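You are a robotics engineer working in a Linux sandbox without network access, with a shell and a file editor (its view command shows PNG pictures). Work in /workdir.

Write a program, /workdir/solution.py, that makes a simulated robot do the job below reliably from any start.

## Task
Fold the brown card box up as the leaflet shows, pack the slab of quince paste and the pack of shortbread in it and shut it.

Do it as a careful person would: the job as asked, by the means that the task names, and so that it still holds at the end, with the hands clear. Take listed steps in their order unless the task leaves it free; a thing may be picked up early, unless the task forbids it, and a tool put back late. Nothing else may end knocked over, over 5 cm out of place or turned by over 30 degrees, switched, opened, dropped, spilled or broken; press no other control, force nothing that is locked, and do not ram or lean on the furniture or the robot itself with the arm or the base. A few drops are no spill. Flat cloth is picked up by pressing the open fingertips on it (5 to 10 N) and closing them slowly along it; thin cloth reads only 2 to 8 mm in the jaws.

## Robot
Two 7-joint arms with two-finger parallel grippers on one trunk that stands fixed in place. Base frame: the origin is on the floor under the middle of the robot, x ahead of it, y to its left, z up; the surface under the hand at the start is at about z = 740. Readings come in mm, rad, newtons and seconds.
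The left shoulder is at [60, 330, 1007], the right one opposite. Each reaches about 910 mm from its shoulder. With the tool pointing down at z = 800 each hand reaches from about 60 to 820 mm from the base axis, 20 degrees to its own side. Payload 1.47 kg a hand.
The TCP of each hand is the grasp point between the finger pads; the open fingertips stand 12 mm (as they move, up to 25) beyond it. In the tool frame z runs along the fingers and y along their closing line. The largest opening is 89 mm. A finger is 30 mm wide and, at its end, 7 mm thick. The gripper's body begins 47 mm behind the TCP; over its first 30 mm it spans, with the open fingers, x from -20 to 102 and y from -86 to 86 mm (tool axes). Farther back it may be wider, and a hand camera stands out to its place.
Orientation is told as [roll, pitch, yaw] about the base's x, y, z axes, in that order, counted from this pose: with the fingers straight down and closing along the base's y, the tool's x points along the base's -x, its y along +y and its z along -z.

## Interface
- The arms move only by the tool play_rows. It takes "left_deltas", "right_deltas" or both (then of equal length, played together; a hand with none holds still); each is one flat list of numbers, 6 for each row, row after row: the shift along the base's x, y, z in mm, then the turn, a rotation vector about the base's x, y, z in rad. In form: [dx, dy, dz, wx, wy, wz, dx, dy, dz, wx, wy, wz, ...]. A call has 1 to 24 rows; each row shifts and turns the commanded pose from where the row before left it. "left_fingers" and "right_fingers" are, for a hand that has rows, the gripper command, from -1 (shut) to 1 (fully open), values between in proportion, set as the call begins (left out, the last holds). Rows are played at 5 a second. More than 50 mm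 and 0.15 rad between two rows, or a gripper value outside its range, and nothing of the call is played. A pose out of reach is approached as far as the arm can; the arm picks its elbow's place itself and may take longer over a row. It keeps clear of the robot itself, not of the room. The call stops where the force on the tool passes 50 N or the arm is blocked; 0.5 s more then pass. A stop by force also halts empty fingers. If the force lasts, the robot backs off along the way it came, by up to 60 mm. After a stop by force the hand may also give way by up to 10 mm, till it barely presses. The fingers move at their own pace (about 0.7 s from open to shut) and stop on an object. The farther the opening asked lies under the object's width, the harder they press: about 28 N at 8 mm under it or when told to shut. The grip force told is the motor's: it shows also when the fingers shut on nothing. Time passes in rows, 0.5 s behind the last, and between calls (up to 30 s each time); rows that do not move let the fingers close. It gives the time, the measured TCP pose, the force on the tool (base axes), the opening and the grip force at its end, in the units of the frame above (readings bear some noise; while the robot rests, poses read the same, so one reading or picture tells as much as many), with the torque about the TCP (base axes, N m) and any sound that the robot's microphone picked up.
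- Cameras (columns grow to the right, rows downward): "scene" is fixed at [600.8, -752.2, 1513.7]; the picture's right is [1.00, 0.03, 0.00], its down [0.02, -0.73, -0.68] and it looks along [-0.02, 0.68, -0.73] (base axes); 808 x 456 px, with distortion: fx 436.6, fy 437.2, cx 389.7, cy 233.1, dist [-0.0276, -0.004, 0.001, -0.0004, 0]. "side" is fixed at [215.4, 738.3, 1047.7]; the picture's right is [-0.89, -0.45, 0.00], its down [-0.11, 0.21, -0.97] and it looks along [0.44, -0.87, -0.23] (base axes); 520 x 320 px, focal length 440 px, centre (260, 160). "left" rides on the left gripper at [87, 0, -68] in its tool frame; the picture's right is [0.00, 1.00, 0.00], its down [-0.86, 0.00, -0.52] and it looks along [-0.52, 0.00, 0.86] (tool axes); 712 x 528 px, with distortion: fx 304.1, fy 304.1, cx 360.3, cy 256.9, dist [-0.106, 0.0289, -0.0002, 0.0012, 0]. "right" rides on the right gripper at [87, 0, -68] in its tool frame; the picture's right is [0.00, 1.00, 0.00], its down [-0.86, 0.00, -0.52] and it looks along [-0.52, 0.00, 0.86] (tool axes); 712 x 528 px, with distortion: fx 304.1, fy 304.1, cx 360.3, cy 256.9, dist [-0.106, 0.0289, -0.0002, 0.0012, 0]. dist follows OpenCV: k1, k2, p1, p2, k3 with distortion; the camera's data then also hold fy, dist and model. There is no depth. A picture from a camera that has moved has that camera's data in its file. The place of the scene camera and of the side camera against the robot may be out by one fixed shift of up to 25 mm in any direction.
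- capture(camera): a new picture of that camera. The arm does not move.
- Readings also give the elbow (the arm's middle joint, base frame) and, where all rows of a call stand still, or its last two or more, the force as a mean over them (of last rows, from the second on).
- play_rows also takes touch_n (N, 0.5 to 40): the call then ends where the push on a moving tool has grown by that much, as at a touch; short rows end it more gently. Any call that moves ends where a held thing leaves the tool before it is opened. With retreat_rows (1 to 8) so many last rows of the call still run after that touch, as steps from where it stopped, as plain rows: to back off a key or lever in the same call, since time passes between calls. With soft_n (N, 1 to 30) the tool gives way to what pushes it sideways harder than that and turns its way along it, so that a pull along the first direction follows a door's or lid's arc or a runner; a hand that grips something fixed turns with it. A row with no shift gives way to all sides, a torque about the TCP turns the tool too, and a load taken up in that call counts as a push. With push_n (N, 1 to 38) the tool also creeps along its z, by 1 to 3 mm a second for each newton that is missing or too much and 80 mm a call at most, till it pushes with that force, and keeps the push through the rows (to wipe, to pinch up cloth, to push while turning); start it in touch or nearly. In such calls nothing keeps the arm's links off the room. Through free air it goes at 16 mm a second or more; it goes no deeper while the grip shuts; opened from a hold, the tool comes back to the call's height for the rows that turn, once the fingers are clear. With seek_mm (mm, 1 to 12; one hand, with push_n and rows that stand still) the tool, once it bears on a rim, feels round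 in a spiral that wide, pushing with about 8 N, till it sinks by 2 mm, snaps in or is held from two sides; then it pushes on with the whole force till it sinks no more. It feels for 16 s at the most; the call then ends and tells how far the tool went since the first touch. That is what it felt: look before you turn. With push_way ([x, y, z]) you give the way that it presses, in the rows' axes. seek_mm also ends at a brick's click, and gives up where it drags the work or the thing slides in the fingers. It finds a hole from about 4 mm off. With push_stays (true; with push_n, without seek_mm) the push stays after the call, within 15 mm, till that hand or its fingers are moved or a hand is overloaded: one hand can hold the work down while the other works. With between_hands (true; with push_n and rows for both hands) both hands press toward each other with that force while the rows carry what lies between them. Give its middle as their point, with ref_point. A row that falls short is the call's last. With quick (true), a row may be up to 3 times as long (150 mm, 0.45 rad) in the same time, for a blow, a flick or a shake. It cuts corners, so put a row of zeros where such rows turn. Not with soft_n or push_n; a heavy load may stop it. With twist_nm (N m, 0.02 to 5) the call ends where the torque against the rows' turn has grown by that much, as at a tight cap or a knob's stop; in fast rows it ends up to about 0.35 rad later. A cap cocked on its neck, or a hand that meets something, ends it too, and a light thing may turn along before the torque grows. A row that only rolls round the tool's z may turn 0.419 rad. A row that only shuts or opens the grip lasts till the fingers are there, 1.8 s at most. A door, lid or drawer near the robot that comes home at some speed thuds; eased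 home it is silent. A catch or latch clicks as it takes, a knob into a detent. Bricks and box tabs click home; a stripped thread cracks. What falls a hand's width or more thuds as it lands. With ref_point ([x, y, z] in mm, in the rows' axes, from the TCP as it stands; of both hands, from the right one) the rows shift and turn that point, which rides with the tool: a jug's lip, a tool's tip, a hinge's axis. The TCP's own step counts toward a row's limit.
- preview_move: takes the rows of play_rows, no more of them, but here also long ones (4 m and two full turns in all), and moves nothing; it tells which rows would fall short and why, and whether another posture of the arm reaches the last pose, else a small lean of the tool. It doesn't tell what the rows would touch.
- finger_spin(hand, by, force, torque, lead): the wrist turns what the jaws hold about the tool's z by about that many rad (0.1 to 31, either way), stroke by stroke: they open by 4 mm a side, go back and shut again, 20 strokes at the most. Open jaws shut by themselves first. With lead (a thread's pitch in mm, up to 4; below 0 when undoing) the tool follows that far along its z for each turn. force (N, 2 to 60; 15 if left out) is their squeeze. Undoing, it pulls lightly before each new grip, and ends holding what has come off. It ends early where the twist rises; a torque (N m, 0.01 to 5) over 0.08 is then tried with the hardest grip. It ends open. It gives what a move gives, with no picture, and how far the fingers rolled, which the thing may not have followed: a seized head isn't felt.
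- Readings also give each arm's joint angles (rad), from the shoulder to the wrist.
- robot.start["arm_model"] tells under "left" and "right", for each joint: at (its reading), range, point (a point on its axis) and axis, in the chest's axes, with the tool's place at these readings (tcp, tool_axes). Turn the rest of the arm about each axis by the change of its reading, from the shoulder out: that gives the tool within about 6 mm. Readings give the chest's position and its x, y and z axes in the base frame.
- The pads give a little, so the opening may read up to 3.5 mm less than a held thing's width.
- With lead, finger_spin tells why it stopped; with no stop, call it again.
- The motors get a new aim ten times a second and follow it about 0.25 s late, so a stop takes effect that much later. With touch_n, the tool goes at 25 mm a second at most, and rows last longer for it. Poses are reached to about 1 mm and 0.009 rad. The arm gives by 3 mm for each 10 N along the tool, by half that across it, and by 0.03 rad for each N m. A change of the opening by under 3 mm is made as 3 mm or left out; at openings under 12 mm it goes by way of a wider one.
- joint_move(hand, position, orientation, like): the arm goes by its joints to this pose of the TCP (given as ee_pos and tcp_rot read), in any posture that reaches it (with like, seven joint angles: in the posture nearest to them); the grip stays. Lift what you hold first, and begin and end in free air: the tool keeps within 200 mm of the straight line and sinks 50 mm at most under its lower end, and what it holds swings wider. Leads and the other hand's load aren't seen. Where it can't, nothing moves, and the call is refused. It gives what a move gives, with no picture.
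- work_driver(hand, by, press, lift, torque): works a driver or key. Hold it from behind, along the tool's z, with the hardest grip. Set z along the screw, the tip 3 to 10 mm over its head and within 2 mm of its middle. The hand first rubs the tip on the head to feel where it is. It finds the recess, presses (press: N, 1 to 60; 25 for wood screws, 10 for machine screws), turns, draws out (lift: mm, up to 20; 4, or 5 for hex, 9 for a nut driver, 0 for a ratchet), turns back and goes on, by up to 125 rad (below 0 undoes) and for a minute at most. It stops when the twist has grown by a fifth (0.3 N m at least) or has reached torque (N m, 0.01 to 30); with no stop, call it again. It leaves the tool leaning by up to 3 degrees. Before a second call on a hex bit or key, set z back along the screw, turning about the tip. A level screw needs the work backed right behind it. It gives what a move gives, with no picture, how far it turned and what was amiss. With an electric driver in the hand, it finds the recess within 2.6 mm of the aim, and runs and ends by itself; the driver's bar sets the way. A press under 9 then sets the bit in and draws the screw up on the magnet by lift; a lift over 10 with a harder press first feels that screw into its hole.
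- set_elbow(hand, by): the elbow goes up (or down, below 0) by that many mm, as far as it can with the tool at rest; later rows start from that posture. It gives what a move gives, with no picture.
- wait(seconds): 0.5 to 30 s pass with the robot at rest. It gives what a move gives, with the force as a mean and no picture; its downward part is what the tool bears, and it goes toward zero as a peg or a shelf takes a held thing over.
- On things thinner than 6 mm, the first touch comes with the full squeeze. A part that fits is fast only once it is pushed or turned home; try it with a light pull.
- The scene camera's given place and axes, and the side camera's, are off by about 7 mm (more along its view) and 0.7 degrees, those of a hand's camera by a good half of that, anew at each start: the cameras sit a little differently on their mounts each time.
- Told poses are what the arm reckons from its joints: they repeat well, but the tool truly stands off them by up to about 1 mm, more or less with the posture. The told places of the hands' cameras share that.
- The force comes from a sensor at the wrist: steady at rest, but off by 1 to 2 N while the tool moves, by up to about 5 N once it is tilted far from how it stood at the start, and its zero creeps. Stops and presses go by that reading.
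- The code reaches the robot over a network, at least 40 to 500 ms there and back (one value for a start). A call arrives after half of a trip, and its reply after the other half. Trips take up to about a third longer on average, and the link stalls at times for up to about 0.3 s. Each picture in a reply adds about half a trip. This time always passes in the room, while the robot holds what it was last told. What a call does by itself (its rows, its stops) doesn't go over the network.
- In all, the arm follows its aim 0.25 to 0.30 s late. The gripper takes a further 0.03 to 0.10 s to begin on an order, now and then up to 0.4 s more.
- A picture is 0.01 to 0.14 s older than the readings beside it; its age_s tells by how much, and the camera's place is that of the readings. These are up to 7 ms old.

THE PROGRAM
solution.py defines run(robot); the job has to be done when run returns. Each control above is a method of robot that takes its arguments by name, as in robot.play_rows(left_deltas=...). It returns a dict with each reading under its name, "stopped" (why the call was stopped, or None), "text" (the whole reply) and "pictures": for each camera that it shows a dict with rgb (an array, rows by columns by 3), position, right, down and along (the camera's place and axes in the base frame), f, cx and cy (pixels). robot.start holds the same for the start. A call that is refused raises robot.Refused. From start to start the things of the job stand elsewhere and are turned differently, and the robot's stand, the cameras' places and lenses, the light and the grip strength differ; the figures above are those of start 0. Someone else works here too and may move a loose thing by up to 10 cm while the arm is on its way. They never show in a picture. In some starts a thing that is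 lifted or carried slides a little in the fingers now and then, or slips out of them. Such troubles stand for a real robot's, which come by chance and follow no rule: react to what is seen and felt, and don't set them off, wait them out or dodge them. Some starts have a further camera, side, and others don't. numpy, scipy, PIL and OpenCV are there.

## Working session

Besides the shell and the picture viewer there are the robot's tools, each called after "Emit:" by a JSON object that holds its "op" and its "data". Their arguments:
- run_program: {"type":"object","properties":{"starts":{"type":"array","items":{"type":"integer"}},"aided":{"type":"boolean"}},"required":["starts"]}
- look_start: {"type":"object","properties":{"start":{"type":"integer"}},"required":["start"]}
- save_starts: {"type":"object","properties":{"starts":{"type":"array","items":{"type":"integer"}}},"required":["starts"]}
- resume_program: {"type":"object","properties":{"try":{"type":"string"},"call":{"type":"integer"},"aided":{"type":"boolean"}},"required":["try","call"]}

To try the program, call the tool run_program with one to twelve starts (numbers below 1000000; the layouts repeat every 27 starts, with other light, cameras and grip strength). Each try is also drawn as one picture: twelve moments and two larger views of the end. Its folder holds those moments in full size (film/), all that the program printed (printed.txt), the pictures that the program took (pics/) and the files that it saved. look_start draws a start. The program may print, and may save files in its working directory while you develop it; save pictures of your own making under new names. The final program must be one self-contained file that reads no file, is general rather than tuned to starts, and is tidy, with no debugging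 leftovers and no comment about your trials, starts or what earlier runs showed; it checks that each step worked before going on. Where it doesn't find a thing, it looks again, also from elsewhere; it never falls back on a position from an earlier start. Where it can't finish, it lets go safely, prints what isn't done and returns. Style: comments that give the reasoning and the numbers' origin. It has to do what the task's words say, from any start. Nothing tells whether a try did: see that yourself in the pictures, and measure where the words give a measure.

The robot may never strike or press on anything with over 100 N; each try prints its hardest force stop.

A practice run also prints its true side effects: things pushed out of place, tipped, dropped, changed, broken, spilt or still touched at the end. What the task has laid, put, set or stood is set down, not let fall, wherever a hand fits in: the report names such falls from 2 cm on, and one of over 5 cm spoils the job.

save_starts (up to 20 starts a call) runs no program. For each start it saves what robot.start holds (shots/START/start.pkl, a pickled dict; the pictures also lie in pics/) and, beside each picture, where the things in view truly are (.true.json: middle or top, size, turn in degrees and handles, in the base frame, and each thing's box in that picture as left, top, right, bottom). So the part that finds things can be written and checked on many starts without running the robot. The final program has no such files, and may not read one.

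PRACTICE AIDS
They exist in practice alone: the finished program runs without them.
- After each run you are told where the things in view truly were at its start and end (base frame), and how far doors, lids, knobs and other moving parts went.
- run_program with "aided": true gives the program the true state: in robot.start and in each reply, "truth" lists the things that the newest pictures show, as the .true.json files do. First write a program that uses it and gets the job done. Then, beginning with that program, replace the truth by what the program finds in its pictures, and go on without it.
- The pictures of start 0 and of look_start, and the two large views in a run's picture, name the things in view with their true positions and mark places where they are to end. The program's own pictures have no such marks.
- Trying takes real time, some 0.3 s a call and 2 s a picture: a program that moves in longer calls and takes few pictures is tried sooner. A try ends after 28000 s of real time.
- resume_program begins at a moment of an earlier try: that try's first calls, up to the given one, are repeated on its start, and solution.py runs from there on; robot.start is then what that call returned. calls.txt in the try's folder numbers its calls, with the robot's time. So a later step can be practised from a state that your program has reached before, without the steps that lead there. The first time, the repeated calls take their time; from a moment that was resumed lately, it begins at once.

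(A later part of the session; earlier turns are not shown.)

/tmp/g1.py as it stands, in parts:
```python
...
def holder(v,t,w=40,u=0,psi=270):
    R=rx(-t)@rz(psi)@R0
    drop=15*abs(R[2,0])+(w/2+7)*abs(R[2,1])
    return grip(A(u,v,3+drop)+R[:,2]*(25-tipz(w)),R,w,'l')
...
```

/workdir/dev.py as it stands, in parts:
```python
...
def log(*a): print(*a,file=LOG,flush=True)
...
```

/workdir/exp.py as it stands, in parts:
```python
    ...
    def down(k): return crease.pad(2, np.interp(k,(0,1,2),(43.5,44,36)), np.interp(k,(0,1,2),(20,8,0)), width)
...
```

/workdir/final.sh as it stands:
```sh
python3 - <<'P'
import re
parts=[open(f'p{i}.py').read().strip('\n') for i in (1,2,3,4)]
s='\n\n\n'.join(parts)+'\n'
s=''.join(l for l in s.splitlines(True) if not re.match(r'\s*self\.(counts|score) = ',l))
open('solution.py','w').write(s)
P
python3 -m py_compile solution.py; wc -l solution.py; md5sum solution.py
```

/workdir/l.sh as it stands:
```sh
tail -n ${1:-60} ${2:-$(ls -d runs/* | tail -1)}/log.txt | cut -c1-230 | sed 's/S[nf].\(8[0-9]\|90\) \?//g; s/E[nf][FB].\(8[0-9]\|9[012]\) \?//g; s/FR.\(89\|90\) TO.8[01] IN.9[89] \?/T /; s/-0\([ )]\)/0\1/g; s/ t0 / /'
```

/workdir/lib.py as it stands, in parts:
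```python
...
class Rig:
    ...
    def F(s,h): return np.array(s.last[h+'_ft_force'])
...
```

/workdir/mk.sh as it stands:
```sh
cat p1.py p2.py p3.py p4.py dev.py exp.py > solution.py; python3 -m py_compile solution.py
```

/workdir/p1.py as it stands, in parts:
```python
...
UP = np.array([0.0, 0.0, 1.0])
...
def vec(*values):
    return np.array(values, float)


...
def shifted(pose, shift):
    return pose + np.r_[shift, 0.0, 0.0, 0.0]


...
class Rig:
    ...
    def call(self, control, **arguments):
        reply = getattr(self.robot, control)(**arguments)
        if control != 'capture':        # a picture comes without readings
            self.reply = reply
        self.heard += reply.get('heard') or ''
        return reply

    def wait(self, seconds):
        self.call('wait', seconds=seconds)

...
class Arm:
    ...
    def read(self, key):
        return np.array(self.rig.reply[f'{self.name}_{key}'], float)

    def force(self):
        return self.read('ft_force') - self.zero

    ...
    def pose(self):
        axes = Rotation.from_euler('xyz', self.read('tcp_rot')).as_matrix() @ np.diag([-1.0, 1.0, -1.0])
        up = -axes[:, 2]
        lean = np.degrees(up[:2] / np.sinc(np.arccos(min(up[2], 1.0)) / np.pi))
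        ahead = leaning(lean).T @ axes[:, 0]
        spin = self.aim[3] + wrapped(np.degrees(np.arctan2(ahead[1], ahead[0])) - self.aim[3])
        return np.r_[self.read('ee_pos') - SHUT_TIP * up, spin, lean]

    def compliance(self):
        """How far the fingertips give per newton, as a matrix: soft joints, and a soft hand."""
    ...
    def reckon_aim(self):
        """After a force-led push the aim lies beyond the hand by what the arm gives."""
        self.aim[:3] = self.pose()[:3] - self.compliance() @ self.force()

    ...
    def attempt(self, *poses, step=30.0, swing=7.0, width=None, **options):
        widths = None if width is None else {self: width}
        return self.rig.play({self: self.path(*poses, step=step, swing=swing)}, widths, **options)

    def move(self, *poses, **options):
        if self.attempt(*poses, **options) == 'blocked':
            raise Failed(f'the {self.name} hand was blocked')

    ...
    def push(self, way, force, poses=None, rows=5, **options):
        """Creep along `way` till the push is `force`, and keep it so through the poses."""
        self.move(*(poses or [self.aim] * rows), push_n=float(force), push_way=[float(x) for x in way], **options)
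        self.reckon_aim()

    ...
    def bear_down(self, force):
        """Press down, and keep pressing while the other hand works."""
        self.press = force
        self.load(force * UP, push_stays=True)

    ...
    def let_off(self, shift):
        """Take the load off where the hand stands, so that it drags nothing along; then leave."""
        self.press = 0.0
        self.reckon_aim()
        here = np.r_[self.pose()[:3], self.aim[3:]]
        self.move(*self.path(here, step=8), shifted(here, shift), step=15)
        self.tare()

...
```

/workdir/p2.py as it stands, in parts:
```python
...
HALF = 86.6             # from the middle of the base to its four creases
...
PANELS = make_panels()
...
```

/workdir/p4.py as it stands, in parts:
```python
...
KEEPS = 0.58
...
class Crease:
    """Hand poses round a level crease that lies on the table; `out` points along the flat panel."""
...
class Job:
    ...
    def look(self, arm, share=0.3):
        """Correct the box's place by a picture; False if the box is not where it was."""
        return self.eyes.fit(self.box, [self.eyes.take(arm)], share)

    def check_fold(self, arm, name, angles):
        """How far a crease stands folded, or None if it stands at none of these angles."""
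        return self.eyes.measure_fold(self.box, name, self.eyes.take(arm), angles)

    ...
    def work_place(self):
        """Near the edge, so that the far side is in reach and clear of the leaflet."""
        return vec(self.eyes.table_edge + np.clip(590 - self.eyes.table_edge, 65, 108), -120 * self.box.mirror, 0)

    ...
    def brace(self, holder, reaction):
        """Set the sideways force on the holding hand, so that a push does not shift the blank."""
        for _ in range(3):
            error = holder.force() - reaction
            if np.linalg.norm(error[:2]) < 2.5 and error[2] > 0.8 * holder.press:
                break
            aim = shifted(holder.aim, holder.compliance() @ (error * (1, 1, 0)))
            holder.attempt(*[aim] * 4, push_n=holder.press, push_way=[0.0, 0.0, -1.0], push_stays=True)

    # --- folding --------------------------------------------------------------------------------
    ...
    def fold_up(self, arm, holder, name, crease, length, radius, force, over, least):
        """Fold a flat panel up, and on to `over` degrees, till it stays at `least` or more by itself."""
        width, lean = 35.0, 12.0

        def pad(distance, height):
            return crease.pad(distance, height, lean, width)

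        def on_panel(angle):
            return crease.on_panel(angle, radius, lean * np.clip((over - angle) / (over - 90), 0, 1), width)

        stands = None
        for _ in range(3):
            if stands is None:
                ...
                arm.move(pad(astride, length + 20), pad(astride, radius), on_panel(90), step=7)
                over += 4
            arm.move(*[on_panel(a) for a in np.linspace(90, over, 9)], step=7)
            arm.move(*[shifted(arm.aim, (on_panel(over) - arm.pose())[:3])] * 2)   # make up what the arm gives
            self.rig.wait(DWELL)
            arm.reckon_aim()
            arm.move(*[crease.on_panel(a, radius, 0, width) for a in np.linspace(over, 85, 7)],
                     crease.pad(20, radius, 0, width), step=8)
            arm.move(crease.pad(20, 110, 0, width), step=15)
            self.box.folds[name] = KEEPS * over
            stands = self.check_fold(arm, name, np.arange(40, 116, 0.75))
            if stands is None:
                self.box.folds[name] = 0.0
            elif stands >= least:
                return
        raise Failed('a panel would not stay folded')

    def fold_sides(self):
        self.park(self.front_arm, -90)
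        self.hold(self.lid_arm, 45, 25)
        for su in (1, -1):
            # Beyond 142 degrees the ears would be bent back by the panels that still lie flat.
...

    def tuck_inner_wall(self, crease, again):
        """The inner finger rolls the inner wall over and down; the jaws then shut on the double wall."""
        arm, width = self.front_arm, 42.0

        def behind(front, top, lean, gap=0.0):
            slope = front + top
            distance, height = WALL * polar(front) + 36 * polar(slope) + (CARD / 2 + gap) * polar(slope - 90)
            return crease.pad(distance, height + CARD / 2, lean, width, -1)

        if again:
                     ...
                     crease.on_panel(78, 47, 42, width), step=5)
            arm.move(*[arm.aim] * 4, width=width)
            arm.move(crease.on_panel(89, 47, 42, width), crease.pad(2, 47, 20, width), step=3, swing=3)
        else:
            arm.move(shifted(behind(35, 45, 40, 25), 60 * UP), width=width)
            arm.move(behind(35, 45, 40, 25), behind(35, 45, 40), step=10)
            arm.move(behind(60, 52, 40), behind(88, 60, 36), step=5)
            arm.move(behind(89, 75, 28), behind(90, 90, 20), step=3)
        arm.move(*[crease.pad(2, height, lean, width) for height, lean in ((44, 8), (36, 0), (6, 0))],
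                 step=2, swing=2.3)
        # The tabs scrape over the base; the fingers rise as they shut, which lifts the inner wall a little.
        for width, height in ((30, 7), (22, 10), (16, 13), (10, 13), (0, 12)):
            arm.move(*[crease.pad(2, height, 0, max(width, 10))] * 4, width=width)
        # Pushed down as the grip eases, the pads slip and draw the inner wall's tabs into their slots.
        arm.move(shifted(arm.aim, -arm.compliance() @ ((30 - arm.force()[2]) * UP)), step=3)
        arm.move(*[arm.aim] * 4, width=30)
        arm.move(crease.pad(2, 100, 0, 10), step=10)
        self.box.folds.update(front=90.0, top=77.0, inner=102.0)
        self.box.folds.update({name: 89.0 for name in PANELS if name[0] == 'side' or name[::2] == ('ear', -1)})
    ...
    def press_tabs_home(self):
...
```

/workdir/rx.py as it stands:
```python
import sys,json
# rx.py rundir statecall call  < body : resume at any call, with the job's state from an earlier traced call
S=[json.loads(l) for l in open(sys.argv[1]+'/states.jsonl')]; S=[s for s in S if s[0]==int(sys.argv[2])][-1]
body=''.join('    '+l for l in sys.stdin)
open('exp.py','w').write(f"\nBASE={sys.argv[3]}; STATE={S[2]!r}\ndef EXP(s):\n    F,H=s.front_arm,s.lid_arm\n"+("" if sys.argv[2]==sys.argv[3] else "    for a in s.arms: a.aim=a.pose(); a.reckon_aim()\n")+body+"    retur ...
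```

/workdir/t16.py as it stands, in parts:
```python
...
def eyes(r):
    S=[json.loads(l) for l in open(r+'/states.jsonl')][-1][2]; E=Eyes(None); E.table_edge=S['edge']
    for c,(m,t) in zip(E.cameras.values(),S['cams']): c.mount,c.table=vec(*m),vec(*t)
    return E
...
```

```bash
cd /workdir && cat p3.py
```

```text
# ------------------------------------------------------------------------------------------------
# Seeing. Colours are logarithms (red over green, blue over green, green) less those of the table,
# which takes out each camera's cast and the light's strength.

CELL = 4.0                                  # the table is mapped from above in cells of this size
MAP_X, MAP_Y = np.meshgrid(np.arange(200, 1050, CELL), np.arange(-850, 850, CELL), indexing='ij')
FLUTE = 7.7                                 # pitch of the flutes that show in the card's cut edges
WARMTH = vec(1.0, 0.35, 0.0)                # 0 on the table, in its shadows too, and 0.13 on card


def painted(outlines):
    """The map's cells that these outlines cover."""
    mask = np.zeros(MAP_X.shape, np.uint8)
    for outline in outlines:
        cells = (outline[:, 1::-1] - (MAP_Y[0, 0], MAP_X[0, 0])) / CELL
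        cv2.fillConvexPoly(mask, np.round(cells * 16).astype(np.int32), 1, cv2.LINE_8, 4)
    return mask > 0


def distance_to(mask):
    return CELL * cv2.distanceTransform((~mask).astype(np.uint8), cv2.DIST_L2, 5)


def is_table(colours):
    return (abs(colours @ WARMTH) < 0.06) & (abs(colours[..., 1]) < 0.17) & (colours[..., 2] > -1.0)


def is_card(colours):
    return (colours @ WARMTH > 0.07) & (colours[..., 2] > -1.7)


def is_white(colours):
    return (colours[..., 1] > 0.1) & (colours @ WARMTH < 0.09) & (colours[..., 2] > -1.2)


def cardness(colours):
    """1 on card, -1 on the table, 0 on anything else."""
    return (is_card(colours) * 1.0 - is_table(colours))[..., None]


def toned(colours):
    """Colours weighted so that hue counts most, and neither glare nor deep shade outweighs the rest."""
    return np.nan_to_num(np.clip(colours, (-0.15, -0.15, -0.9), (0.3, 0.3, 0.3)) * (3.0, 3.0, 1.0))


def grid(halves, cell):
    """Level points, `cell` apart, out to these distances along x and y."""
    x, y = np.meshgrid(*[cell * np.arange(-(half // cell), half // cell + 1) for half in halves], indexing='ij')
    return np.dstack([x, y, np.zeros(x.shape)])


def box_pattern(box):
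    """The box from above: 1 in a band inside its outline, -1 in a band outside."""
    upright = Box()
    upright.folds = box.folds
    points = grid((170, 380), CELL) + TABLE * UP
    card = upright.in_line(1e5 * UP, points.reshape(-1, 3)).reshape(points.shape[:2])
    card = cv2.morphologyEx(card.astype(np.uint8), cv2.MORPH_CLOSE, np.ones((3, 3))) > 0
    return (np.where(card, 1.0, -1.0) * (distance_to(card) + distance_to(~card) <= 24))[..., None]


def slab_pattern(slab, cell):
    """A slab from above, with 7 mm of the shaded table or card round it."""
    points = abs(grid(SLAB[:2] / 2 + 7, cell)[..., :2])
    pattern = vec(0.03, -0.03, -0.3) if slab.floor == 0 else vec(0.12, 0.03, -0.8)
    for halves, colour in slab.looks:
        share = np.clip((halves - points) / cell + 0.5, 0, 1).prod(2)[..., None]
        pattern = (1 - share) * pattern + share * colour
    return toned(pattern)


class Camera:
    """What is learnt about a hand's camera: how it sits off its told place, and the table's colour."""

    def __init__(self):
        self.mount = np.zeros(6)    # shift in mm and turn in degrees, in its own axes
        self.table = np.zeros(3)


class Picture:
    def __init__(self, data, camera):
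        self.data, self.camera = data, camera
        logs = np.log(cv2.GaussianBlur(data['rgb'].astype(np.float32), (0, 0), 0.7) + 8)
        self.logs = np.dstack([logs[..., 0] - logs[..., 1], logs[..., 2] - logs[..., 1], logs[..., 1]])

    def frame(self):
        axes = np.array([self.data[key] for key in ('right', 'down', 'along')], float).T
        return self.data['position'] + axes @ self.camera.mount[:3], axes @ turn(1.0, self.camera.mount[3:])

    def pixels(self, points):
        eye, axes = self.frame()
        seen = (points - eye) @ axes
        depth = np.maximum(seen[..., 2], 1e-3)
        x, y = np.clip(seen[..., 0] / depth, -3, 3), np.clip(seen[..., 1] / depth, -3, 3)
        k1, k2, p1, p2, k3 = self.data.get('dist', np.zeros(5))
        r = x * x + y * y
        gain = 1 + r * (k1 + r * (k2 + r * k3))
        x, y = x * gain + 2 * p1 * x * y + p2 * (r + 2 * x * x), y * gain + p1 * (r + 2 * y * y) + 2 * p2 * x * y
        focal = self.data['f'], self.data.get('fy', self.data['f'])
        return np.stack([x, y], -1) * focal + (self.data['cx'], self.data['cy'])

    def colours(self, pixels):
        """The colours at a table of pixels; NaN outside the picture."""
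        logs = cv2.remap(self.logs, pixels.astype(np.float32), None, cv2.INTER_LINEAR, borderValue=(np.nan,) * 3)
        return logs - self.camera.table

    def from_above(self, height):
        return self.colours(self.pixels(np.dstack([MAP_X, MAP_Y, np.full(MAP_X.shape, TABLE + height)])))

    def learn_table(self):
        """The table is the yellower half of what lies straight under the outlook."""
        middle = self.from_above(0)[(MAP_X > 500) & (MAP_X < 750) & (abs(MAP_Y) < 550)] + self.camera.table
        middle = middle[middle[:, 1] < -0.12]
        yellow = middle[:, 2] - 4 * middle[:, 0]
        self.camera.table = np.median(middle[yellow > np.median(yellow)], 0)

    def match(self, pattern, feature, cell, centre, span, yaws):
        """Best correlation of a level pattern within `span` of a point, and its place (x, y, yaw)."""
        points = grid(span + cell * (np.array(pattern.shape[:2]) // 2), cell)
        results = []
        for yaw in yaws:
            view = feature(self.colours(self.pixels(centre + points @ turn(yaw).T)))
            scores = cv2.matchTemplate(view.astype(np.float32), pattern.astype(np.float32), cv2.TM_CCOEFF_NORMED)
            best = np.unravel_index(scores.argmax(), scores.shape)
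            spot = centre + turn(yaw) @ points[tuple(np.add(best, np.array(pattern.shape[:2]) // 2))]
            results.append((float(scores[best]), np.r_[spot[:2], yaw]))
        return max(results, key=lambda result: result[0])

    def find_slab(self, slab, centre, span):
        """Search coarsely, then finely. Returns the correlation, or 0 if the hues are wrong, and the place."""
        place = np.r_[centre, 0.0]
        for cell, turns in ((CELL, (0, 180, 7.5)), (2.0, (-6, 7, 1.5)), (1.0, (-1.5, 2, 0.5))):
            pattern, yaws = slab_pattern(slab, cell), place[2] + np.arange(*turns)
            score, place = self.match(pattern, toned, cell, np.r_[place[:2], slab.top()], span, yaws)
            span = 2 * cell
        points = grid(SLAB[:2] / 2 + 7, cell) @ turn(place[2]).T + (*place[:2], slab.top())
        hues = (toned(self.colours(self.pixels(points))) - pattern)[7:-7, 7:-7, :2]
        return score * (np.median(np.linalg.norm(hues, axis=2)) < 0.42), place

    def flutes(self, box, name):
        """Contrast of the row of flutes along where the model has this panel's outer edge."""
        corners = PANELS[name][3]
        corners = corners[abs(corners[:, 0]) == abs(corners[:, 0]).max()]
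        edge = np.linspace(*corners, int(np.linalg.norm(corners[1] - corners[0]) / (FLUTE / 8)))[4:-4]
        rotation, shift = box.frames()[name]
        light = self.colours(self.pixels(edge @ rotation.T + shift)[None])[0, :, 2]
        ripple = np.minimum(abs(light[4:-4] - (light[:-8] + light[8:]) / 2), 0.5)
        seen = np.isfinite(ripple) & (np.maximum(light[4:-4], light[8:]) > -1.3)
        return ripple[seen].sum() / max(seen.sum(), len(ripple) / 2)

    def find_edges(self, box, table_edge, reach):
        """Look for card's edge against the table within `reach` pixels of the model's outline.

        Returns the numbers of the rim's points that were found, their pixels and the outline's
        normals there, and how many points ought to have been found.
        """
        eye, _ = self.frame()
        points, ways = box.rim()
        outwards = np.cross(ways, points - eye)
        outwards /= np.linalg.norm(outwards, axis=1)[:, None]
        outwards[box.in_line(eye, points + 0.2 * outwards)] *= -1
        behind = eye + (points - eye) * (eye[2] - TABLE) / np.maximum(eye[2] - points[:, 2:], 1)
        at = self.pixels(points)
        good = (behind[:, 0] > table_edge + 4) & np.all((at > 8) & (at < vec(*self.logs.shape[1::-1]) - 8), 1)
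        good &= np.linalg.norm(points - eye, axis=1) < 450 + (eye[2] - TABLE) / 2
        for gap in (0.2, 3, 7):
            good &= ~box.in_line(eye, points + gap * outwards)
        numbers = np.flatnonzero(good)
        if len(numbers) == 0:
            return numbers, np.zeros((0, 2)), np.zeros((0, 2)), 0
        at = at[numbers]
        along = self.pixels(points[numbers] + ways[numbers]) - at
        along /= np.linalg.norm(along, axis=1)[:, None]
        normals = along[:, ::-1] * (1, -1)
        normals *= np.sign(((self.pixels(points[numbers] + outwards[numbers]) - at) * normals).sum(1))[:, None]

        offsets = np.arange(-reach - 5, reach + 6)
        lines = at[:, None] + offsets[:, None] * normals[:, None]
        profiles = np.mean([self.colours(lines + shift * along[:, None]) for shift in (-3, -1, 1, 3)], 0)
        means = (profiles[:, :-2] + profiles[:, 1:-1] + profiles[:, 2:]) / 3
        inside, outside = means[:, :-8], means[:, 8:]
        warmth = np.minimum(profiles @ WARMTH, 0.14)
        steps = (warmth[:, 3:-7] + warmth[:, 4:-6] - warmth[:, 6:-4] - warmth[:, 7:-3]) / 2
        steps = np.where(is_card(inside) & is_table(outside), steps, 0)
        best = steps.argmax(1)
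        rows = np.arange(len(best))
        before, peak, after = (steps[rows, np.clip(best + k, 0, 2 * reach)] for k in (-1, 0, 1))
        offsets = best - reach + (after - before) / (2 * (2 * peak - before - after) + 1e-9)
        found = peak > 0.04
        unhidden = np.nanmin(means[:, reach:reach + 9, 2], axis=1) > -1.7       # the hands are black
        return numbers[found], (at + offsets[:, None] * normals)[found], normals[found], int((unhidden | found).sum())


class Eyes:
    """The two hand cameras, and what they have shown of the table."""

    def __init__(self, rig):
        self.rig = rig
        self.cameras = {'left': Camera(), 'right': Camera()}
        self.table_edge = None      # its x; the edge runs along y
        self.bare = None            # the map's cells where nothing stands

    def take(self, arm):
        return Picture(self.rig.call('capture', camera=arm.name)['pictures'][arm.name], self.cameras[arm.name])

    def map_table(self, pictures):
        if self.table_edge is None:
            for picture in pictures:
                picture.learn_table()
        self.bare = np.any([is_table(picture.from_above(0)) for picture in pictures], 0)
        if self.table_edge is None:
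            # The blank may hide much of the edge, so the nearer cells count.
            bare = cv2.morphologyEx(self.bare.astype(np.uint8), cv2.MORPH_OPEN, np.ones((7, 3)))[:, abs(MAP_Y[0]) < 600]
            self.table_edge = np.percentile(MAP_X[bare.argmax(0)[bare.any(0)], 0], 25) - CELL / 2

    def fit(self, box, pictures, share, doubt=(4.0, 4.0, 1.5), mounts=False):
        """Move the model till its outline lies on the card's edges in the pictures.

        `doubt` is how far the box's place may be off. The bent creases are fitted too, and if asked
        the cameras' mounts. Returns False, and changes nothing, unless `share` of the outline is found.
        """
        folds = [name for name in PANELS if box.folds[name]]
        cameras = list(self.cameras.values()) if mounts else []
        start = np.r_[box.place, [box.folds[name] for name in folds], np.ravel([camera.mount for camera in cameras])]
        doubt = np.r_[doubt, [3.0] * len(folds), [4.0, 4.0, 4.0, 0.3, 0.3, 0.3] * len(cameras)]

        def misses(values):
            box.place = values[:3]
            box.folds.update(zip(folds, values[3:]))
            for camera, mount in zip(cameras, values[3 + len(folds):].reshape(-1, 6)):
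                camera.mount = mount
            points = box.rim()[0]
            return np.concatenate([((picture.pixels(points[numbers]) - pixels) * normals).sum(1)
                                   for picture, (numbers, pixels, normals, _) in zip(pictures, edges)])

        values = start
        for reach in (24, 14, 7, 4) if mounts else (14, 7, 4):
            edges = [picture.find_edges(box, self.table_edge, reach) for picture in pictures]
            slopes = np.array([misses(values + step) - misses(values - step) for step in np.diag(doubt / 20)]).T * 10
            miss, change, off = misses(values), np.zeros(len(values)), (values - start) / doubt
            for scale in np.geomspace(reach / 2, 1.0, 8):
                # Neighbouring points share their errors, so ten of them count as one with 1 pixel of doubt.
                weighted = slopes.T * 0.1 / (1 + ((miss + slopes @ change) / scale) ** 2)
                change = -np.linalg.solve(weighted @ slopes + np.eye(len(values)), weighted @ miss + off)
            values = values + change * doubt
            miss = misses(values)
        self.counts = (abs(miss) < 2.5).sum(), sum(edge[3] for edge in edges)
        if (abs(miss) < 2.5).sum() >= max(20, share * sum(edge[3] for edge in edges)):
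            return True
        misses(start)
        return False

    def find_box(self, box, pictures):
        """Find the box in pictures from the outlook, wherever it lies."""
        flat = box.is_flat()
        if not flat and self.fit(box, pictures, 0.5):
            return True
        yaws = np.arange(0, 360, 4) if flat else box.place[2] + 90 * (1 - box.mirror) + np.arange(-48, 49, 4)
        pattern = box_pattern(box)
        matches = [picture.match(pattern, cardness, CELL, vec(600, 0, TABLE + CARD), 400, yaws) for picture in pictures]
        x, y, yaw = max(matches, key=lambda match: match[0])[1]
        box.place, box.mirror = vec(x, y, wrapped(yaw, 180)), 1.0 if abs(wrapped(yaw)) < 90 else -1.0
        return self.fit(box, pictures, 0.7 if flat else 0.5, (15.0, 15.0, 4.0), mounts=flat)

    def find_slab(self, slab, pictures, centre, span, least=0.55):
        """Look for a slab within `span` of a place. Returns how well it correlates, or 0 if it is not found.

        A slab in free view correlates by over 0.65; less is asked where walls or fingers hide part of it.
        """
        score, place = max((picture.find_slab(slab, centre, span) for picture in pictures), key=lambda match: match[0])
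        self.score = score
        if score <= least:
            return 0.0
        slab.place = place
        return score

    def find_tilted(self, slab, pictures, region):
        """Look in a region of the map for a white sleeve that stands higher than a lying slab's would."""
        white = [[is_white(picture.from_above(height)) for picture in pictures[-2:]] for height in (35, 45, 55)]
        cells = np.all(white, 1).any(0) & region        # at its true height both cameras put it in one place
        slab.tilted = cells.sum() * CELL ** 2 > 300     # mm2; on edge the sleeve shows about 1000
        if slab.tilted:
            slab.place[:2] = np.median(MAP_X[cells]), np.median(MAP_Y[cells])
            slab.floor = CARD + SLAB[1] - SLAB[2]
        return slab.tilted

    def measure_fold(self, box, name, picture, angles):
        """Try the angles for one crease, and keep the best. Returns it, or None if none fits.

        Sides, ears and wings are told by the flutes in their outer edge (contrast 0.25 to 0.5,
        against 0.17 where there is no edge); the other panels by their outline.
        """
        before, fluted, scores = box.folds[name], not isinstance(name, str), []
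        for box.folds[name] in angles:
            scores.append(picture.flutes(box, name) if fluted else len(picture.find_edges(box, self.table_edge, 2)[0]))
        scores = np.array(scores, float) - (0 if fluted else np.median(scores))
        self.score = scores.max()
        if scores.max() < (0.19 if fluted else 8):
            box.folds[name] = before
            return None
        weights = np.maximum(scores - 0.7 * scores.max(), 0) * (abs(angles - angles[scores.argmax()]) < 7)
        box.folds[name] = weights @ angles / weights.sum()
        return box.folds[name]
```

```bash
cd /workdir && cat p2.py
```

```text
# ------------------------------------------------------------------------------------------------
# The things. Box axes: origin under the middle of the base, u across the blank and away from the
# robot, v along it towards the lid, z up. The sizes are measured from pictures of the flat blank.

CARD = 3.0              # thickness
HALF = 86.6             # from the middle of the base to its four creases
WALL = 54.9             # height of the walls between creases
RIM = WALL + CARD       # height of the folded front wall's top
EAR_HINGE = 83.2        # v of the creases between the sides and their ears
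LID_HALF = 82.0         # u of the wings' creases
LID = 163.1             # from the lid's crease to the flap's
LID_END = HALF + WALL + LID
WING, FLAP = 46.7, 46.7
INNER_HINGE, INNER_END = 148.6, 201.2   # -v of the inner wall's crease and of its edge
SLAB = vec(125.0, 52.0, 17.0)           # both goods


def both_sides(half):
    return half + [(-u, v) for u, v in half[::-1]]


def make_panels():
    """name: (parent, point on the crease, way out from the crease, outline), all as it lies flat."""
    top = HALF + WALL
    panels = {
        'base': (None, (0, 0), (0, 1), both_sides([(HALF, -HALF), (HALF, HALF)])),
        'front': ('base', (0, -HALF), (0, -1), both_sides([(HALF, -top), (HALF, -HALF)])),
        'top': ('front', (0, -top), (0, -1), both_sides([(83.6, -INNER_HINGE), (83.6, -top)])),
        'inner': ('top', (0, -INNER_HINGE), (0, -1), both_sides([(80.5, -INNER_END), (83.6, -INNER_HINGE)])),
        'back': ('base', (0, HALF), (0, 1), both_sides([(HALF, HALF), (HALF, top)])),
        'lid': ('back', (0, top), (0, 1), both_sides([(83.1, top), (83.1, LID_END)])),
        'flap': ('lid', (0, LID_END), (0, 1), both_sides([(77.3, LID_END), (65.2, LID_END + FLAP)])),
    }
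    side = vec((HALF, -EAR_HINGE), (top, -EAR_HINGE), (top, EAR_HINGE), (HALF, EAR_HINGE))
    ear = vec((89, EAR_HINGE), (139.5, EAR_HINGE), (139.5, 123), (129.4, 143), (89, 143))
    wing = vec((0, 146), (10, 150.2), (26, 163.8), (39, 184), (WING, 200.4), (WING, 279.8), (0, 298.4)) + (LID_HALF, 0)
    tab = vec((27, -INNER_END), (60, -INNER_END), (60, -204), (27, -204))
    for su in (-1, 1):
        panels['side', su] = ('base', (su * HALF, 0), (su, 0), side * (su, 1))
        panels['wing', su] = ('lid', (su * LID_HALF, 0), (su, 0), wing * (su, 1))
        panels['tab', su] = ('inner', (0, -INNER_END), (0, -1), tab * (su, 1))
        for sv in (-1, 1):
            panels['ear', su, sv] = (('side', su), (0, sv * EAR_HINGE), (0, sv), ear * (su, sv))
    return {name: (parent, vec(*at, 0), vec(*out, 0), np.c_[outline, np.zeros(len(outline))])
            for name, (parent, at, out, outline) in panels.items()}


def rim_of(outline, spacing=5.0):
    """Points along a panel's edges on both of its faces, and the way the edge runs at each."""
    points, ways = [], []
    for start, end in zip(outline, np.roll(outline, -1, 0)):
        way, length = unit(end - start), np.linalg.norm(end - start)
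        for along in np.linspace(3, length - 3, max(1, int(length / spacing))):
            points += [start + along * way + face * CARD / 2 * UP for face in (-1, 1)]
            ways += [way, way]
    return np.array(points), np.array(ways)


PANELS = make_panels()
RIMS = {name: rim_of(panel[3]) for name, panel in PANELS.items()}


class Box:
    """Where the box lies and how far each crease is folded.

    The blank is the same on both sides of its long axis. So where the lid points to the robot's
    right, the box axes are simply mirrored (`mirror` is -1) and the hands swap their parts.
    """

    def __init__(self, place=(0.0, 0.0, 0.0), mirror=1.0):
        self.place = vec(*place)    # x, y, yaw
        self.mirror = mirror
        self.folds = dict.fromkeys(PANELS, 0.0)

    def is_flat(self):
        return not any(self.folds.values())

    def axes(self):
        return turn(self.place[2]) * (1.0, self.mirror, 1.0)

    def world(self, points):
        return np.asarray(points, float) @ self.axes().T + (*self.place[:2], TABLE)

    def local(self, place):
        """A level place in box axes."""
        return (place[:2] - self.place[:2]) @ self.axes()[:2, :2]

    def covers(self, place, margin=0.0):
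        """Whether a level place is within the tray or on the open lid, or within `margin` of them."""
        u, v = self.local(place)
        return abs(u) < HALF + margin and -HALF - margin < v < LID_END + margin

    def pose(self, point, spin, lean=(0.0, 0.0), width=0.0, offset=(0.0, 0.0)):
        """As hand_pose, with everything given in box axes."""
        pose = hand_pose(point, spin, lean, width, offset)
        return np.r_[self.world(pose[:3]), self.mirror * spin + self.place[2], self.axes()[:2, :2] @ pose[4:]]

    def frames(self):
        """For each panel the rotation and shift that take its flat mid-plane to the robot's axes."""
        frames = {None: (self.axes(), self.world(CARD / 2 * UP))}
        for name, (parent, at, out, _) in PANELS.items():
            rotation, shift = frames[parent]
            fold = turn(self.folds[name], np.cross(out, UP))
            frames[name] = (rotation @ fold, shift + rotation @ (at - fold @ at))
        del frames[None]
        return frames

    def outlines(self):
        return [PANELS[name][3] @ rotation.T + shift for name, (rotation, shift) in self.frames().items()]

    def rim(self):
        frames = self.frames().items()
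        return (np.vstack([RIMS[name][0] @ rotation.T + shift for name, (rotation, shift) in frames]),
                np.vstack([RIMS[name][1] @ rotation.T for name, (rotation, _) in frames]))

    def in_line(self, eye, points, beyond=np.inf):
        """Which of the rays from the eye through these points meet card, short of `beyond` times their length."""
        meets = np.zeros(len(points), bool)
        for name, (rotation, shift) in self.frames().items():
            outline = PANELS[name][3]
            start, rays = (eye - shift) @ rotation, (points - eye) @ rotation
            inwards = np.cross(UP, np.roll(outline, -1, 0) - outline)
            inwards *= np.sign(inwards[0] @ (outline[2] - outline[0]))
            for face in (-CARD / 2, CARD / 2):
                reach = (face - start[2]) / (rays[:, 2] + 1e-9)
                inside = (start + reach[:, None] * rays) @ inwards.T >= (outline * inwards).sum(1)
                meets |= inside.all(1) & (reach > 0) & (reach < beyond)
        return meets


# How the goods look from above: rectangles (half length, half width) one over the other, each with
# its colour as told under "Seeing". The first two are the pack and its white sleeve, which is all
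# that the underside shows; the shortbread has a framed label on top.
QUINCE = [((62.5, 26), (0.7, 0.1, -1.1)), ((31.5, 26), (-0.04, 0.2, -0.05))]
SHORTBREAD = [((62.5, 26), (-0.01, 0.09, 0.02)), ((31.5, 26), (-0.03, 0.19, 0.0)), ((30.5, 22.5), (0.06, 0.02, -0.15)),
              ((29.2, 21.2), (0.18, 0.03, -0.42)), ((27.7, 19.7), (0.09, 0.02, -0.24))]


class Slab:
    """One of the goods: its name, its place (x, y, yaw) and the height of what it lies on."""

    def __init__(self, name, looks):
        self.name, self.faces = name, (looks, looks[:2])
        self.looks = looks          # of the face that is up
        self.place = None
        self.floor = 0.0
        self.tilted = False         # on its edge or leaning, after a fall

    def top(self):
        return TABLE + self.floor + SLAB[2]

    def point(self, height, along=0.0):
        return np.r_[self.place[:2] + along * polar(self.place[2]), TABLE + self.floor + height]

    def outlines(self):
        corners = vec((1, 1, 0), (-1, 1, 0), (-1, -1, 0), (1, -1, 0)) * SLAB / 2
        return [corners @ turn(self.place[2]).T + self.point(SLAB[2])]
```

```bash
cd /workdir && python3 - <<'P'
s=open('p4.py').read()
def rep(a,b):
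    global s
    assert s.count(a)==1,(s.count(a),a)
    s=s.replace(a,b)
rep("np.clip(590 - self.eyes.table_edge, 65, 108)","np.clip(572 - self.eyes.table_edge, 65, 108)")
rep("""            holder.attempt(*[aim] * 4, push_n=holder.press, push_way=[0.0, 0.0, -1.0], push_stays=True)
""","""            if holder.attempt(*[aim] * 4, push_n=holder.press, push_way=[0.0, 0.0, -1.0], push_stays=True):
                # An outstretched arm gives so far that it counts as blocked, which ends its push.
                holder.bear_down(0.85 * holder.press)
""")
rep("""            arm.move(crease.pad(20, 110, 0, width), step=15)
            self.box.folds[name] = KEEPS * over
            stands = self.check_fold(arm, name, np.arange(40, 116, 0.75))
            if stands is None:
                self.box.folds[name] = 0.0
            elif stands >= least:
                return
""","""            arm.move(crease.pad(20, 110, 0, width), step=15)
            self.box.folds[name] = KEEPS * over
            stands = self.check_fold(arm, name, angles)
            if stands is None:
                # The box may have shifted; from higher up the picture shows enough of it to tell.
                arm.move(crease.pad(20, 150, 0, width), step=15)
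                self.look(arm)
                stands = self.check_fold(arm, name, angles)
            if stands is None:
                self.box.folds[name] = 0.0
            elif stands >= least:
                return
""")
rep("""        width, lean = 35.0, 12.0

        def pad(""","""        width, lean, angles = 35.0, 12.0, np.arange(40, 116, 0.75)

        def pad(""")
rep("""    def tuck_inner_wall(self, crease, again):
""",'''    def roll_down(self, stages):
        """Press the inner wall down. Where it locks on the ears, they slip back each time the press eases."""
        def ahead():
            return [pose for pose in stages[:-1] if pose[2] < arm.pose()[2]] + stages[-1:]

        arm = self.front_arm
        for limit in np.linspace(18, 32, 12):       # a wall that runs free takes about 10 N
            if not arm.attempt(*ahead(), step=2, swing=2.3, touch_n=float(limit)):
                return
            arm.let_off(UP)
            self.rig.wait(1)
        arm.move(*ahead(), step=2, swing=2.3)

    def tuck_inner_wall(self, crease, again):
''')
rep("""        arm.move(*[crease.pad(2, height, lean, width) for height, lean in ((44, 8), (36, 0), (6, 0))],
                 step=2, swing=2.3)
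""","""        self.roll_down([crease.pad(2, height, lean, width) for height, lean in ((44, 8), (36, 0), (6, 0))])
""")
open('p4.py','w').write(s)
P
python3 rx.py runs/079_start137 208 183 <<'B'
F.zero[:]=0; F.reckon_aim()
crease=Crease(s.box,(0,-HALF),(0,-1),0); width=42.0
s.box.place=vec(508.83,-105.18,-0.04)
s.rig.call('capture',camera='right')
F.let_off(UP); F.zero[:]=0
s.roll_down([crease.pad(2, height, lean, width) for height, lean in ((44, 8), (36, 0), (6, 0))])
arm=F
for width, height in ((30, 7), (22, 10), (16, 13), (10, 13), (0, 12)):
    arm.move(*[crease.pad(2, height, 0, max(width, 10))] * 4, width=width)
arm.move(shifted(arm.aim, -arm.compliance() @ ((30 - arm.force()[2]) * UP)), step=3)
arm.move(*[arm.aim] * 4, width=30)
arm.move(crease.pad(2, 100, 0, 10), step=10)
s.box.folds.update(front=90.0, top=77.0, inner=102.0)
s.box.folds.update({name: 89.0 for name in PANELS if name[0] == 'side' or name[::2] == ('ear', -1)})
s.look(arm)
log(s.press_tabs_home())
s.rig.call('capture',camera='right')
B
sh mk.sh; cat runs/078_start137/calls.txt | sed -n 176,186p | cut -c1-200
```

```text
176 457.1 s play_rows
177 458.3 s play_rows
178 460.7 s play_rows
179 460.7 s capture
180 463.7 s play_rows
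181 466.1 s play_rows
182 470.3 s play_rows
183 472.1 s play_rows
184 475.9 s play_rows
185 476.9 s play_rows
186 477.9 s play_rows
```

Emit:
{"op": "resume_program", "data": {"try": "078_start137", "call": 183, "aided": true}}

```text
start 137: the program ran to its end; ended at 515 s after 24 calls; force stops 0; side effects: treat box is still touched; picture: runs/082_start137/film.png
truly, at the start (base frame, mm): brown card box middle [645.0, 9.0, 741.0], turned 34.0 degrees; slab of quince paste middle [696.0, -336.0, 748.0], turned -7.0 degrees; brown card box inside top [644.0, 10.0, 743.0], turned 34.0 degrees; pack of shortbread middle [682.0, 365.0, 748.0], turned 0.0 degrees; brown card box left lid wing middle [433.0, 140.0, 741.0], turned to 0.0 degrees (shut 90.0, open 0.0); brown card box lid flap middle [464.0, 281.0, 741.0], turned to -0.0 degrees (shut 90.0, open 0.0); brown card box lid middle [521.0, 195.0, 741.0], turned to 0.0 degrees (shut 90.0, open 0.0); brown card box left side middle [550.0, -55.0, 741.0], turned to -0.0 degrees (shut 90.0, open 0.0); brown card box left front ear middle [613.0, -148.0, 741.0], turned to -0.0 degrees (shut 90.0, open 0.0); brown card box left back ear middle [488.0, 39.0, 741.0], turned to 0.0 degrees (shut 90.0, open 0.0); brown card box right lid wing middle [606.0, 255.0, 741.0], turned to 0.0 degrees (shut 90.0, open 0.0); brown card box back wall middle [582.0, 104.0, 741.0], turned to -0.0 degrees (shut 90.0, open 0.0); brown card box right back ear middle [678.0, 166.0, 741.0], turned to 0.0 degrees (shut 90.0, open 0.0); brown card box front wall middle [708.0, -86.0, 741.0], turned to -0.0 degrees (shut 90.0, open 0.0); brown card box wall top middle [726.0, -112.0, 741.0], turned to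 -0.0 degrees (shut 90.0, open 0.0); brown card box inner wall middle [742.0, -137.0, 741.0], turned to -0.0 degrees (shut 90.0, open 0.0)
truly, at the end (base frame, mm): brown card box middle [507.0, -106.0, 741.0], turned 0.0 degrees; slab of quince paste middle [724.0, -377.0, 748.0], turned -7.0 degrees; brown card box inside top [507.0, -105.0, 743.0], turned 0.0 degrees; pack of shortbread middle [682.0, 365.0, 748.0], turned 0.0 degrees; brown card box left back ear middle [449.0, -22.0, 770.0], turned to 88.6 degrees (shut 90.0, open 0.0); brown card box right back ear middle [564.0, -22.0, 770.0], turned to 87.6 degrees (shut 90.0, open 0.0); brown card box back wall middle [507.0, 8.0, 742.0], turned to 0.3 degrees (shut 90.0, open 0.0); brown card box wall top middle [507.0, -190.0, 797.0], turned to 80.9 degrees (shut 90.0, open 0.0); brown card box left side middle [420.0, -106.0, 769.0], turned to 88.7 degrees (shut 90.0, open 0.0); brown card box right side middle [594.0, -106.0, 769.0], turned to 88.7 degrees (shut 90.0, open 0.0); brown card box inner wall middle [507.0, -186.0, 770.0], turned to 98.2 degrees (shut 90.0, open 0.0); brown card box front wall middle [507.0, -193.0, 769.0], turned to 89.6 degrees (shut 90.0, open 0.0); brown card box left front ear middle [449.0, -190.0, 770.0], turned to 89.6 degrees (shut 90.0, open 0.0); brown card box right front ear middle [565.0, -190.0, 770.0], turned to 89.6 degrees (shut 90.0, open 0.0); brown card box lid middle [506.0, 117.0, 742.0], turned to -0.3 degrees (shut 90.0, open 0.0); brown card box left lid wing middle [403.0, 120.0, 742.0], turned to 0.2 degrees (shut 90.0, open 0.0)
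truly, parts that move: brown card box left lid wing turns from 90 (shut) to 0 (open) degrees: 0 at the start, 0 to 0.2 on the way, 0.2 at the end; brown card box lid flap turns from 90 (shut) to 0 (open) degrees: -0 at the start, -0 to -0 on the way, -0 at the end; brown card box lid turns from 90 (shut) to 0 (open) degrees: 0 at the start, -0.3 to 0 on the way, -0.3 at the end; brown card box left side turns from 90 (shut) to 0 (open) degrees: -0 at the start, -0 to 91.4 on the way, 88.7 at the end; brown card box left front ear turns from 90 (shut) to 0 (open) degrees: -0 at the start, -0 to 111.4 on the way, 89.6 at the end; brown card box left back ear turns from 90 (shut) to 0 (open) degrees: 0 at the start, 0 to 88.7 on the way, 88.6 at the end; brown card box right lid wing turns from 90 (shut) to 0 (open) degrees: 0 at the start, 0 to 0 on the way, 0 at the end; brown card box back wall turns from 90 (shut) to 0 (open) degrees: -0 at the start, -0 to 0.3 on the way, 0.3 at the end
```

```bash
cd /workdir && sh l.sh 40; sh final.sh; awk 'length>120' solution.py | head; mkdir -p old/v083 && cp p1.py p2.py p3.py p4.py solution.py old/v083/
```

```text
185 Hf(1 3 27) F(1 -70 58) f(-1 -1 3) w42  | 508 -106 1 FR=91 TO=70 IN=6 EnF=110 EfF=106 
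186 roll_down:1197 Hf(0 3 28) F(1 -68 57) f(0 -1 3) w42 LEFT | 508 -106 1 FR=92 TO=72 IN=6 EnF=111 EfF=108 
187 roll_down:1197 Hf(1 2 27) F(2 -67 51) f(-1 -2 4) w43 TOUCH | 508 -106 1 FR=91 TO=80 IN=13 EnF=110 EfF=109 
188 roll_down:1199 Hf(1 2 27) F(3 -68 53) f(-1 -1 2) w42  | 508 -106 1 FR=90 TO=80 IN=11 EnF=108 
189 roll_down:1200 Hf(1 2 27)  
190 roll_down:1197 Hf(1 2 28) F(3 -67 46) f(-1 -3 3) w44 TOUCH | 508 -106 1 FR=90 TO=84 IN=18 Sn=91 EnF=107 
191 roll_down:1199 Hf(1 2 28) F(3 -68 48) f(-1 -1 2) w43  | 508 -106 1 FR=90 TO=86 IN=16 Sn=91 EnF=106 
192 roll_down:1200 Hf(1 2 28)  
193 roll_down:1197 Hf(1 2 29) F(2 -68 48) f(2 2 -2) w42 LEFT | 508 -106 1 FR=90 TO=87 IN=12 Sn=91 EnF=105 
194 roll_down:1197 Hf(1 2 28) F(1 -68 6) f(2 2 -1) w43  | 508 -106 1 FR=90 TO=97 IN=44 
195 Hf(0 2 29) F(0 -74 5) f(0 1 -6) w30  | 507 -106 0 FR=89 TO=88 IN=70 
196 Hf(-1 3 29) F(2 -78 12) f(3 2 -2) w23  | 507 -106 0 FR=89 TO=81 IN=83 
197 Hf(-1 2 29) F(1 -80 12) f(5 4 -9) w19  | 507 -106 0 FR=89 TO=79 IN=89 
198 Hf(-1 2 29) F(1 -83 12) f(5 4 -7) w14  | 507 -106 0 FR=90 TO=71 IN=104 
199 Hf(0 2 29) F(1 -85 12) f(2 0 -2) w9  | 507 -106 0 FR=90 TO=72 IN=108 
200 Hf(0 2 28) F(1 -85 12) f(3 0 27) w9  | 507 -106 0 FR=90 TO=74 IN=106 
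201 Hf(-1 2 29) F(0 -85 11) f(2 3 -4) w30  | 507 -106 0 FR=90 TO=77 IN=102 
202 Hf(0 2 28) F(1 -84 100) f(2 3 -4) w30  
   fit True 82 150 moved -1.3 -0.2 -0.6 err 0.8 0.9 -0.7 
== press_tabs_home 203 510s
204 press_tabs_home:1239 Hf(0 2 29) F(0 -82 69) f(2 3 -4) w0  
205 press_tabs_home:1241 Hf(0 2 29) F(0 -80 58) f(0 0 0) w0 heard: click, click TOUCH | 507 -106 0 T 
206 press_tabs_home:1245 Hf(0 2 28) F(0 -81 118) f(0 0 0) w0  
True
DONE | 507 -106 0 T [([724.0, -377.0, 748.0], -7.0), ([682.0, 365.0, 748.0], 0.0)]
1545 solution.py
caf203fe2e6b0683874cac196d175bdf  solution.py
```

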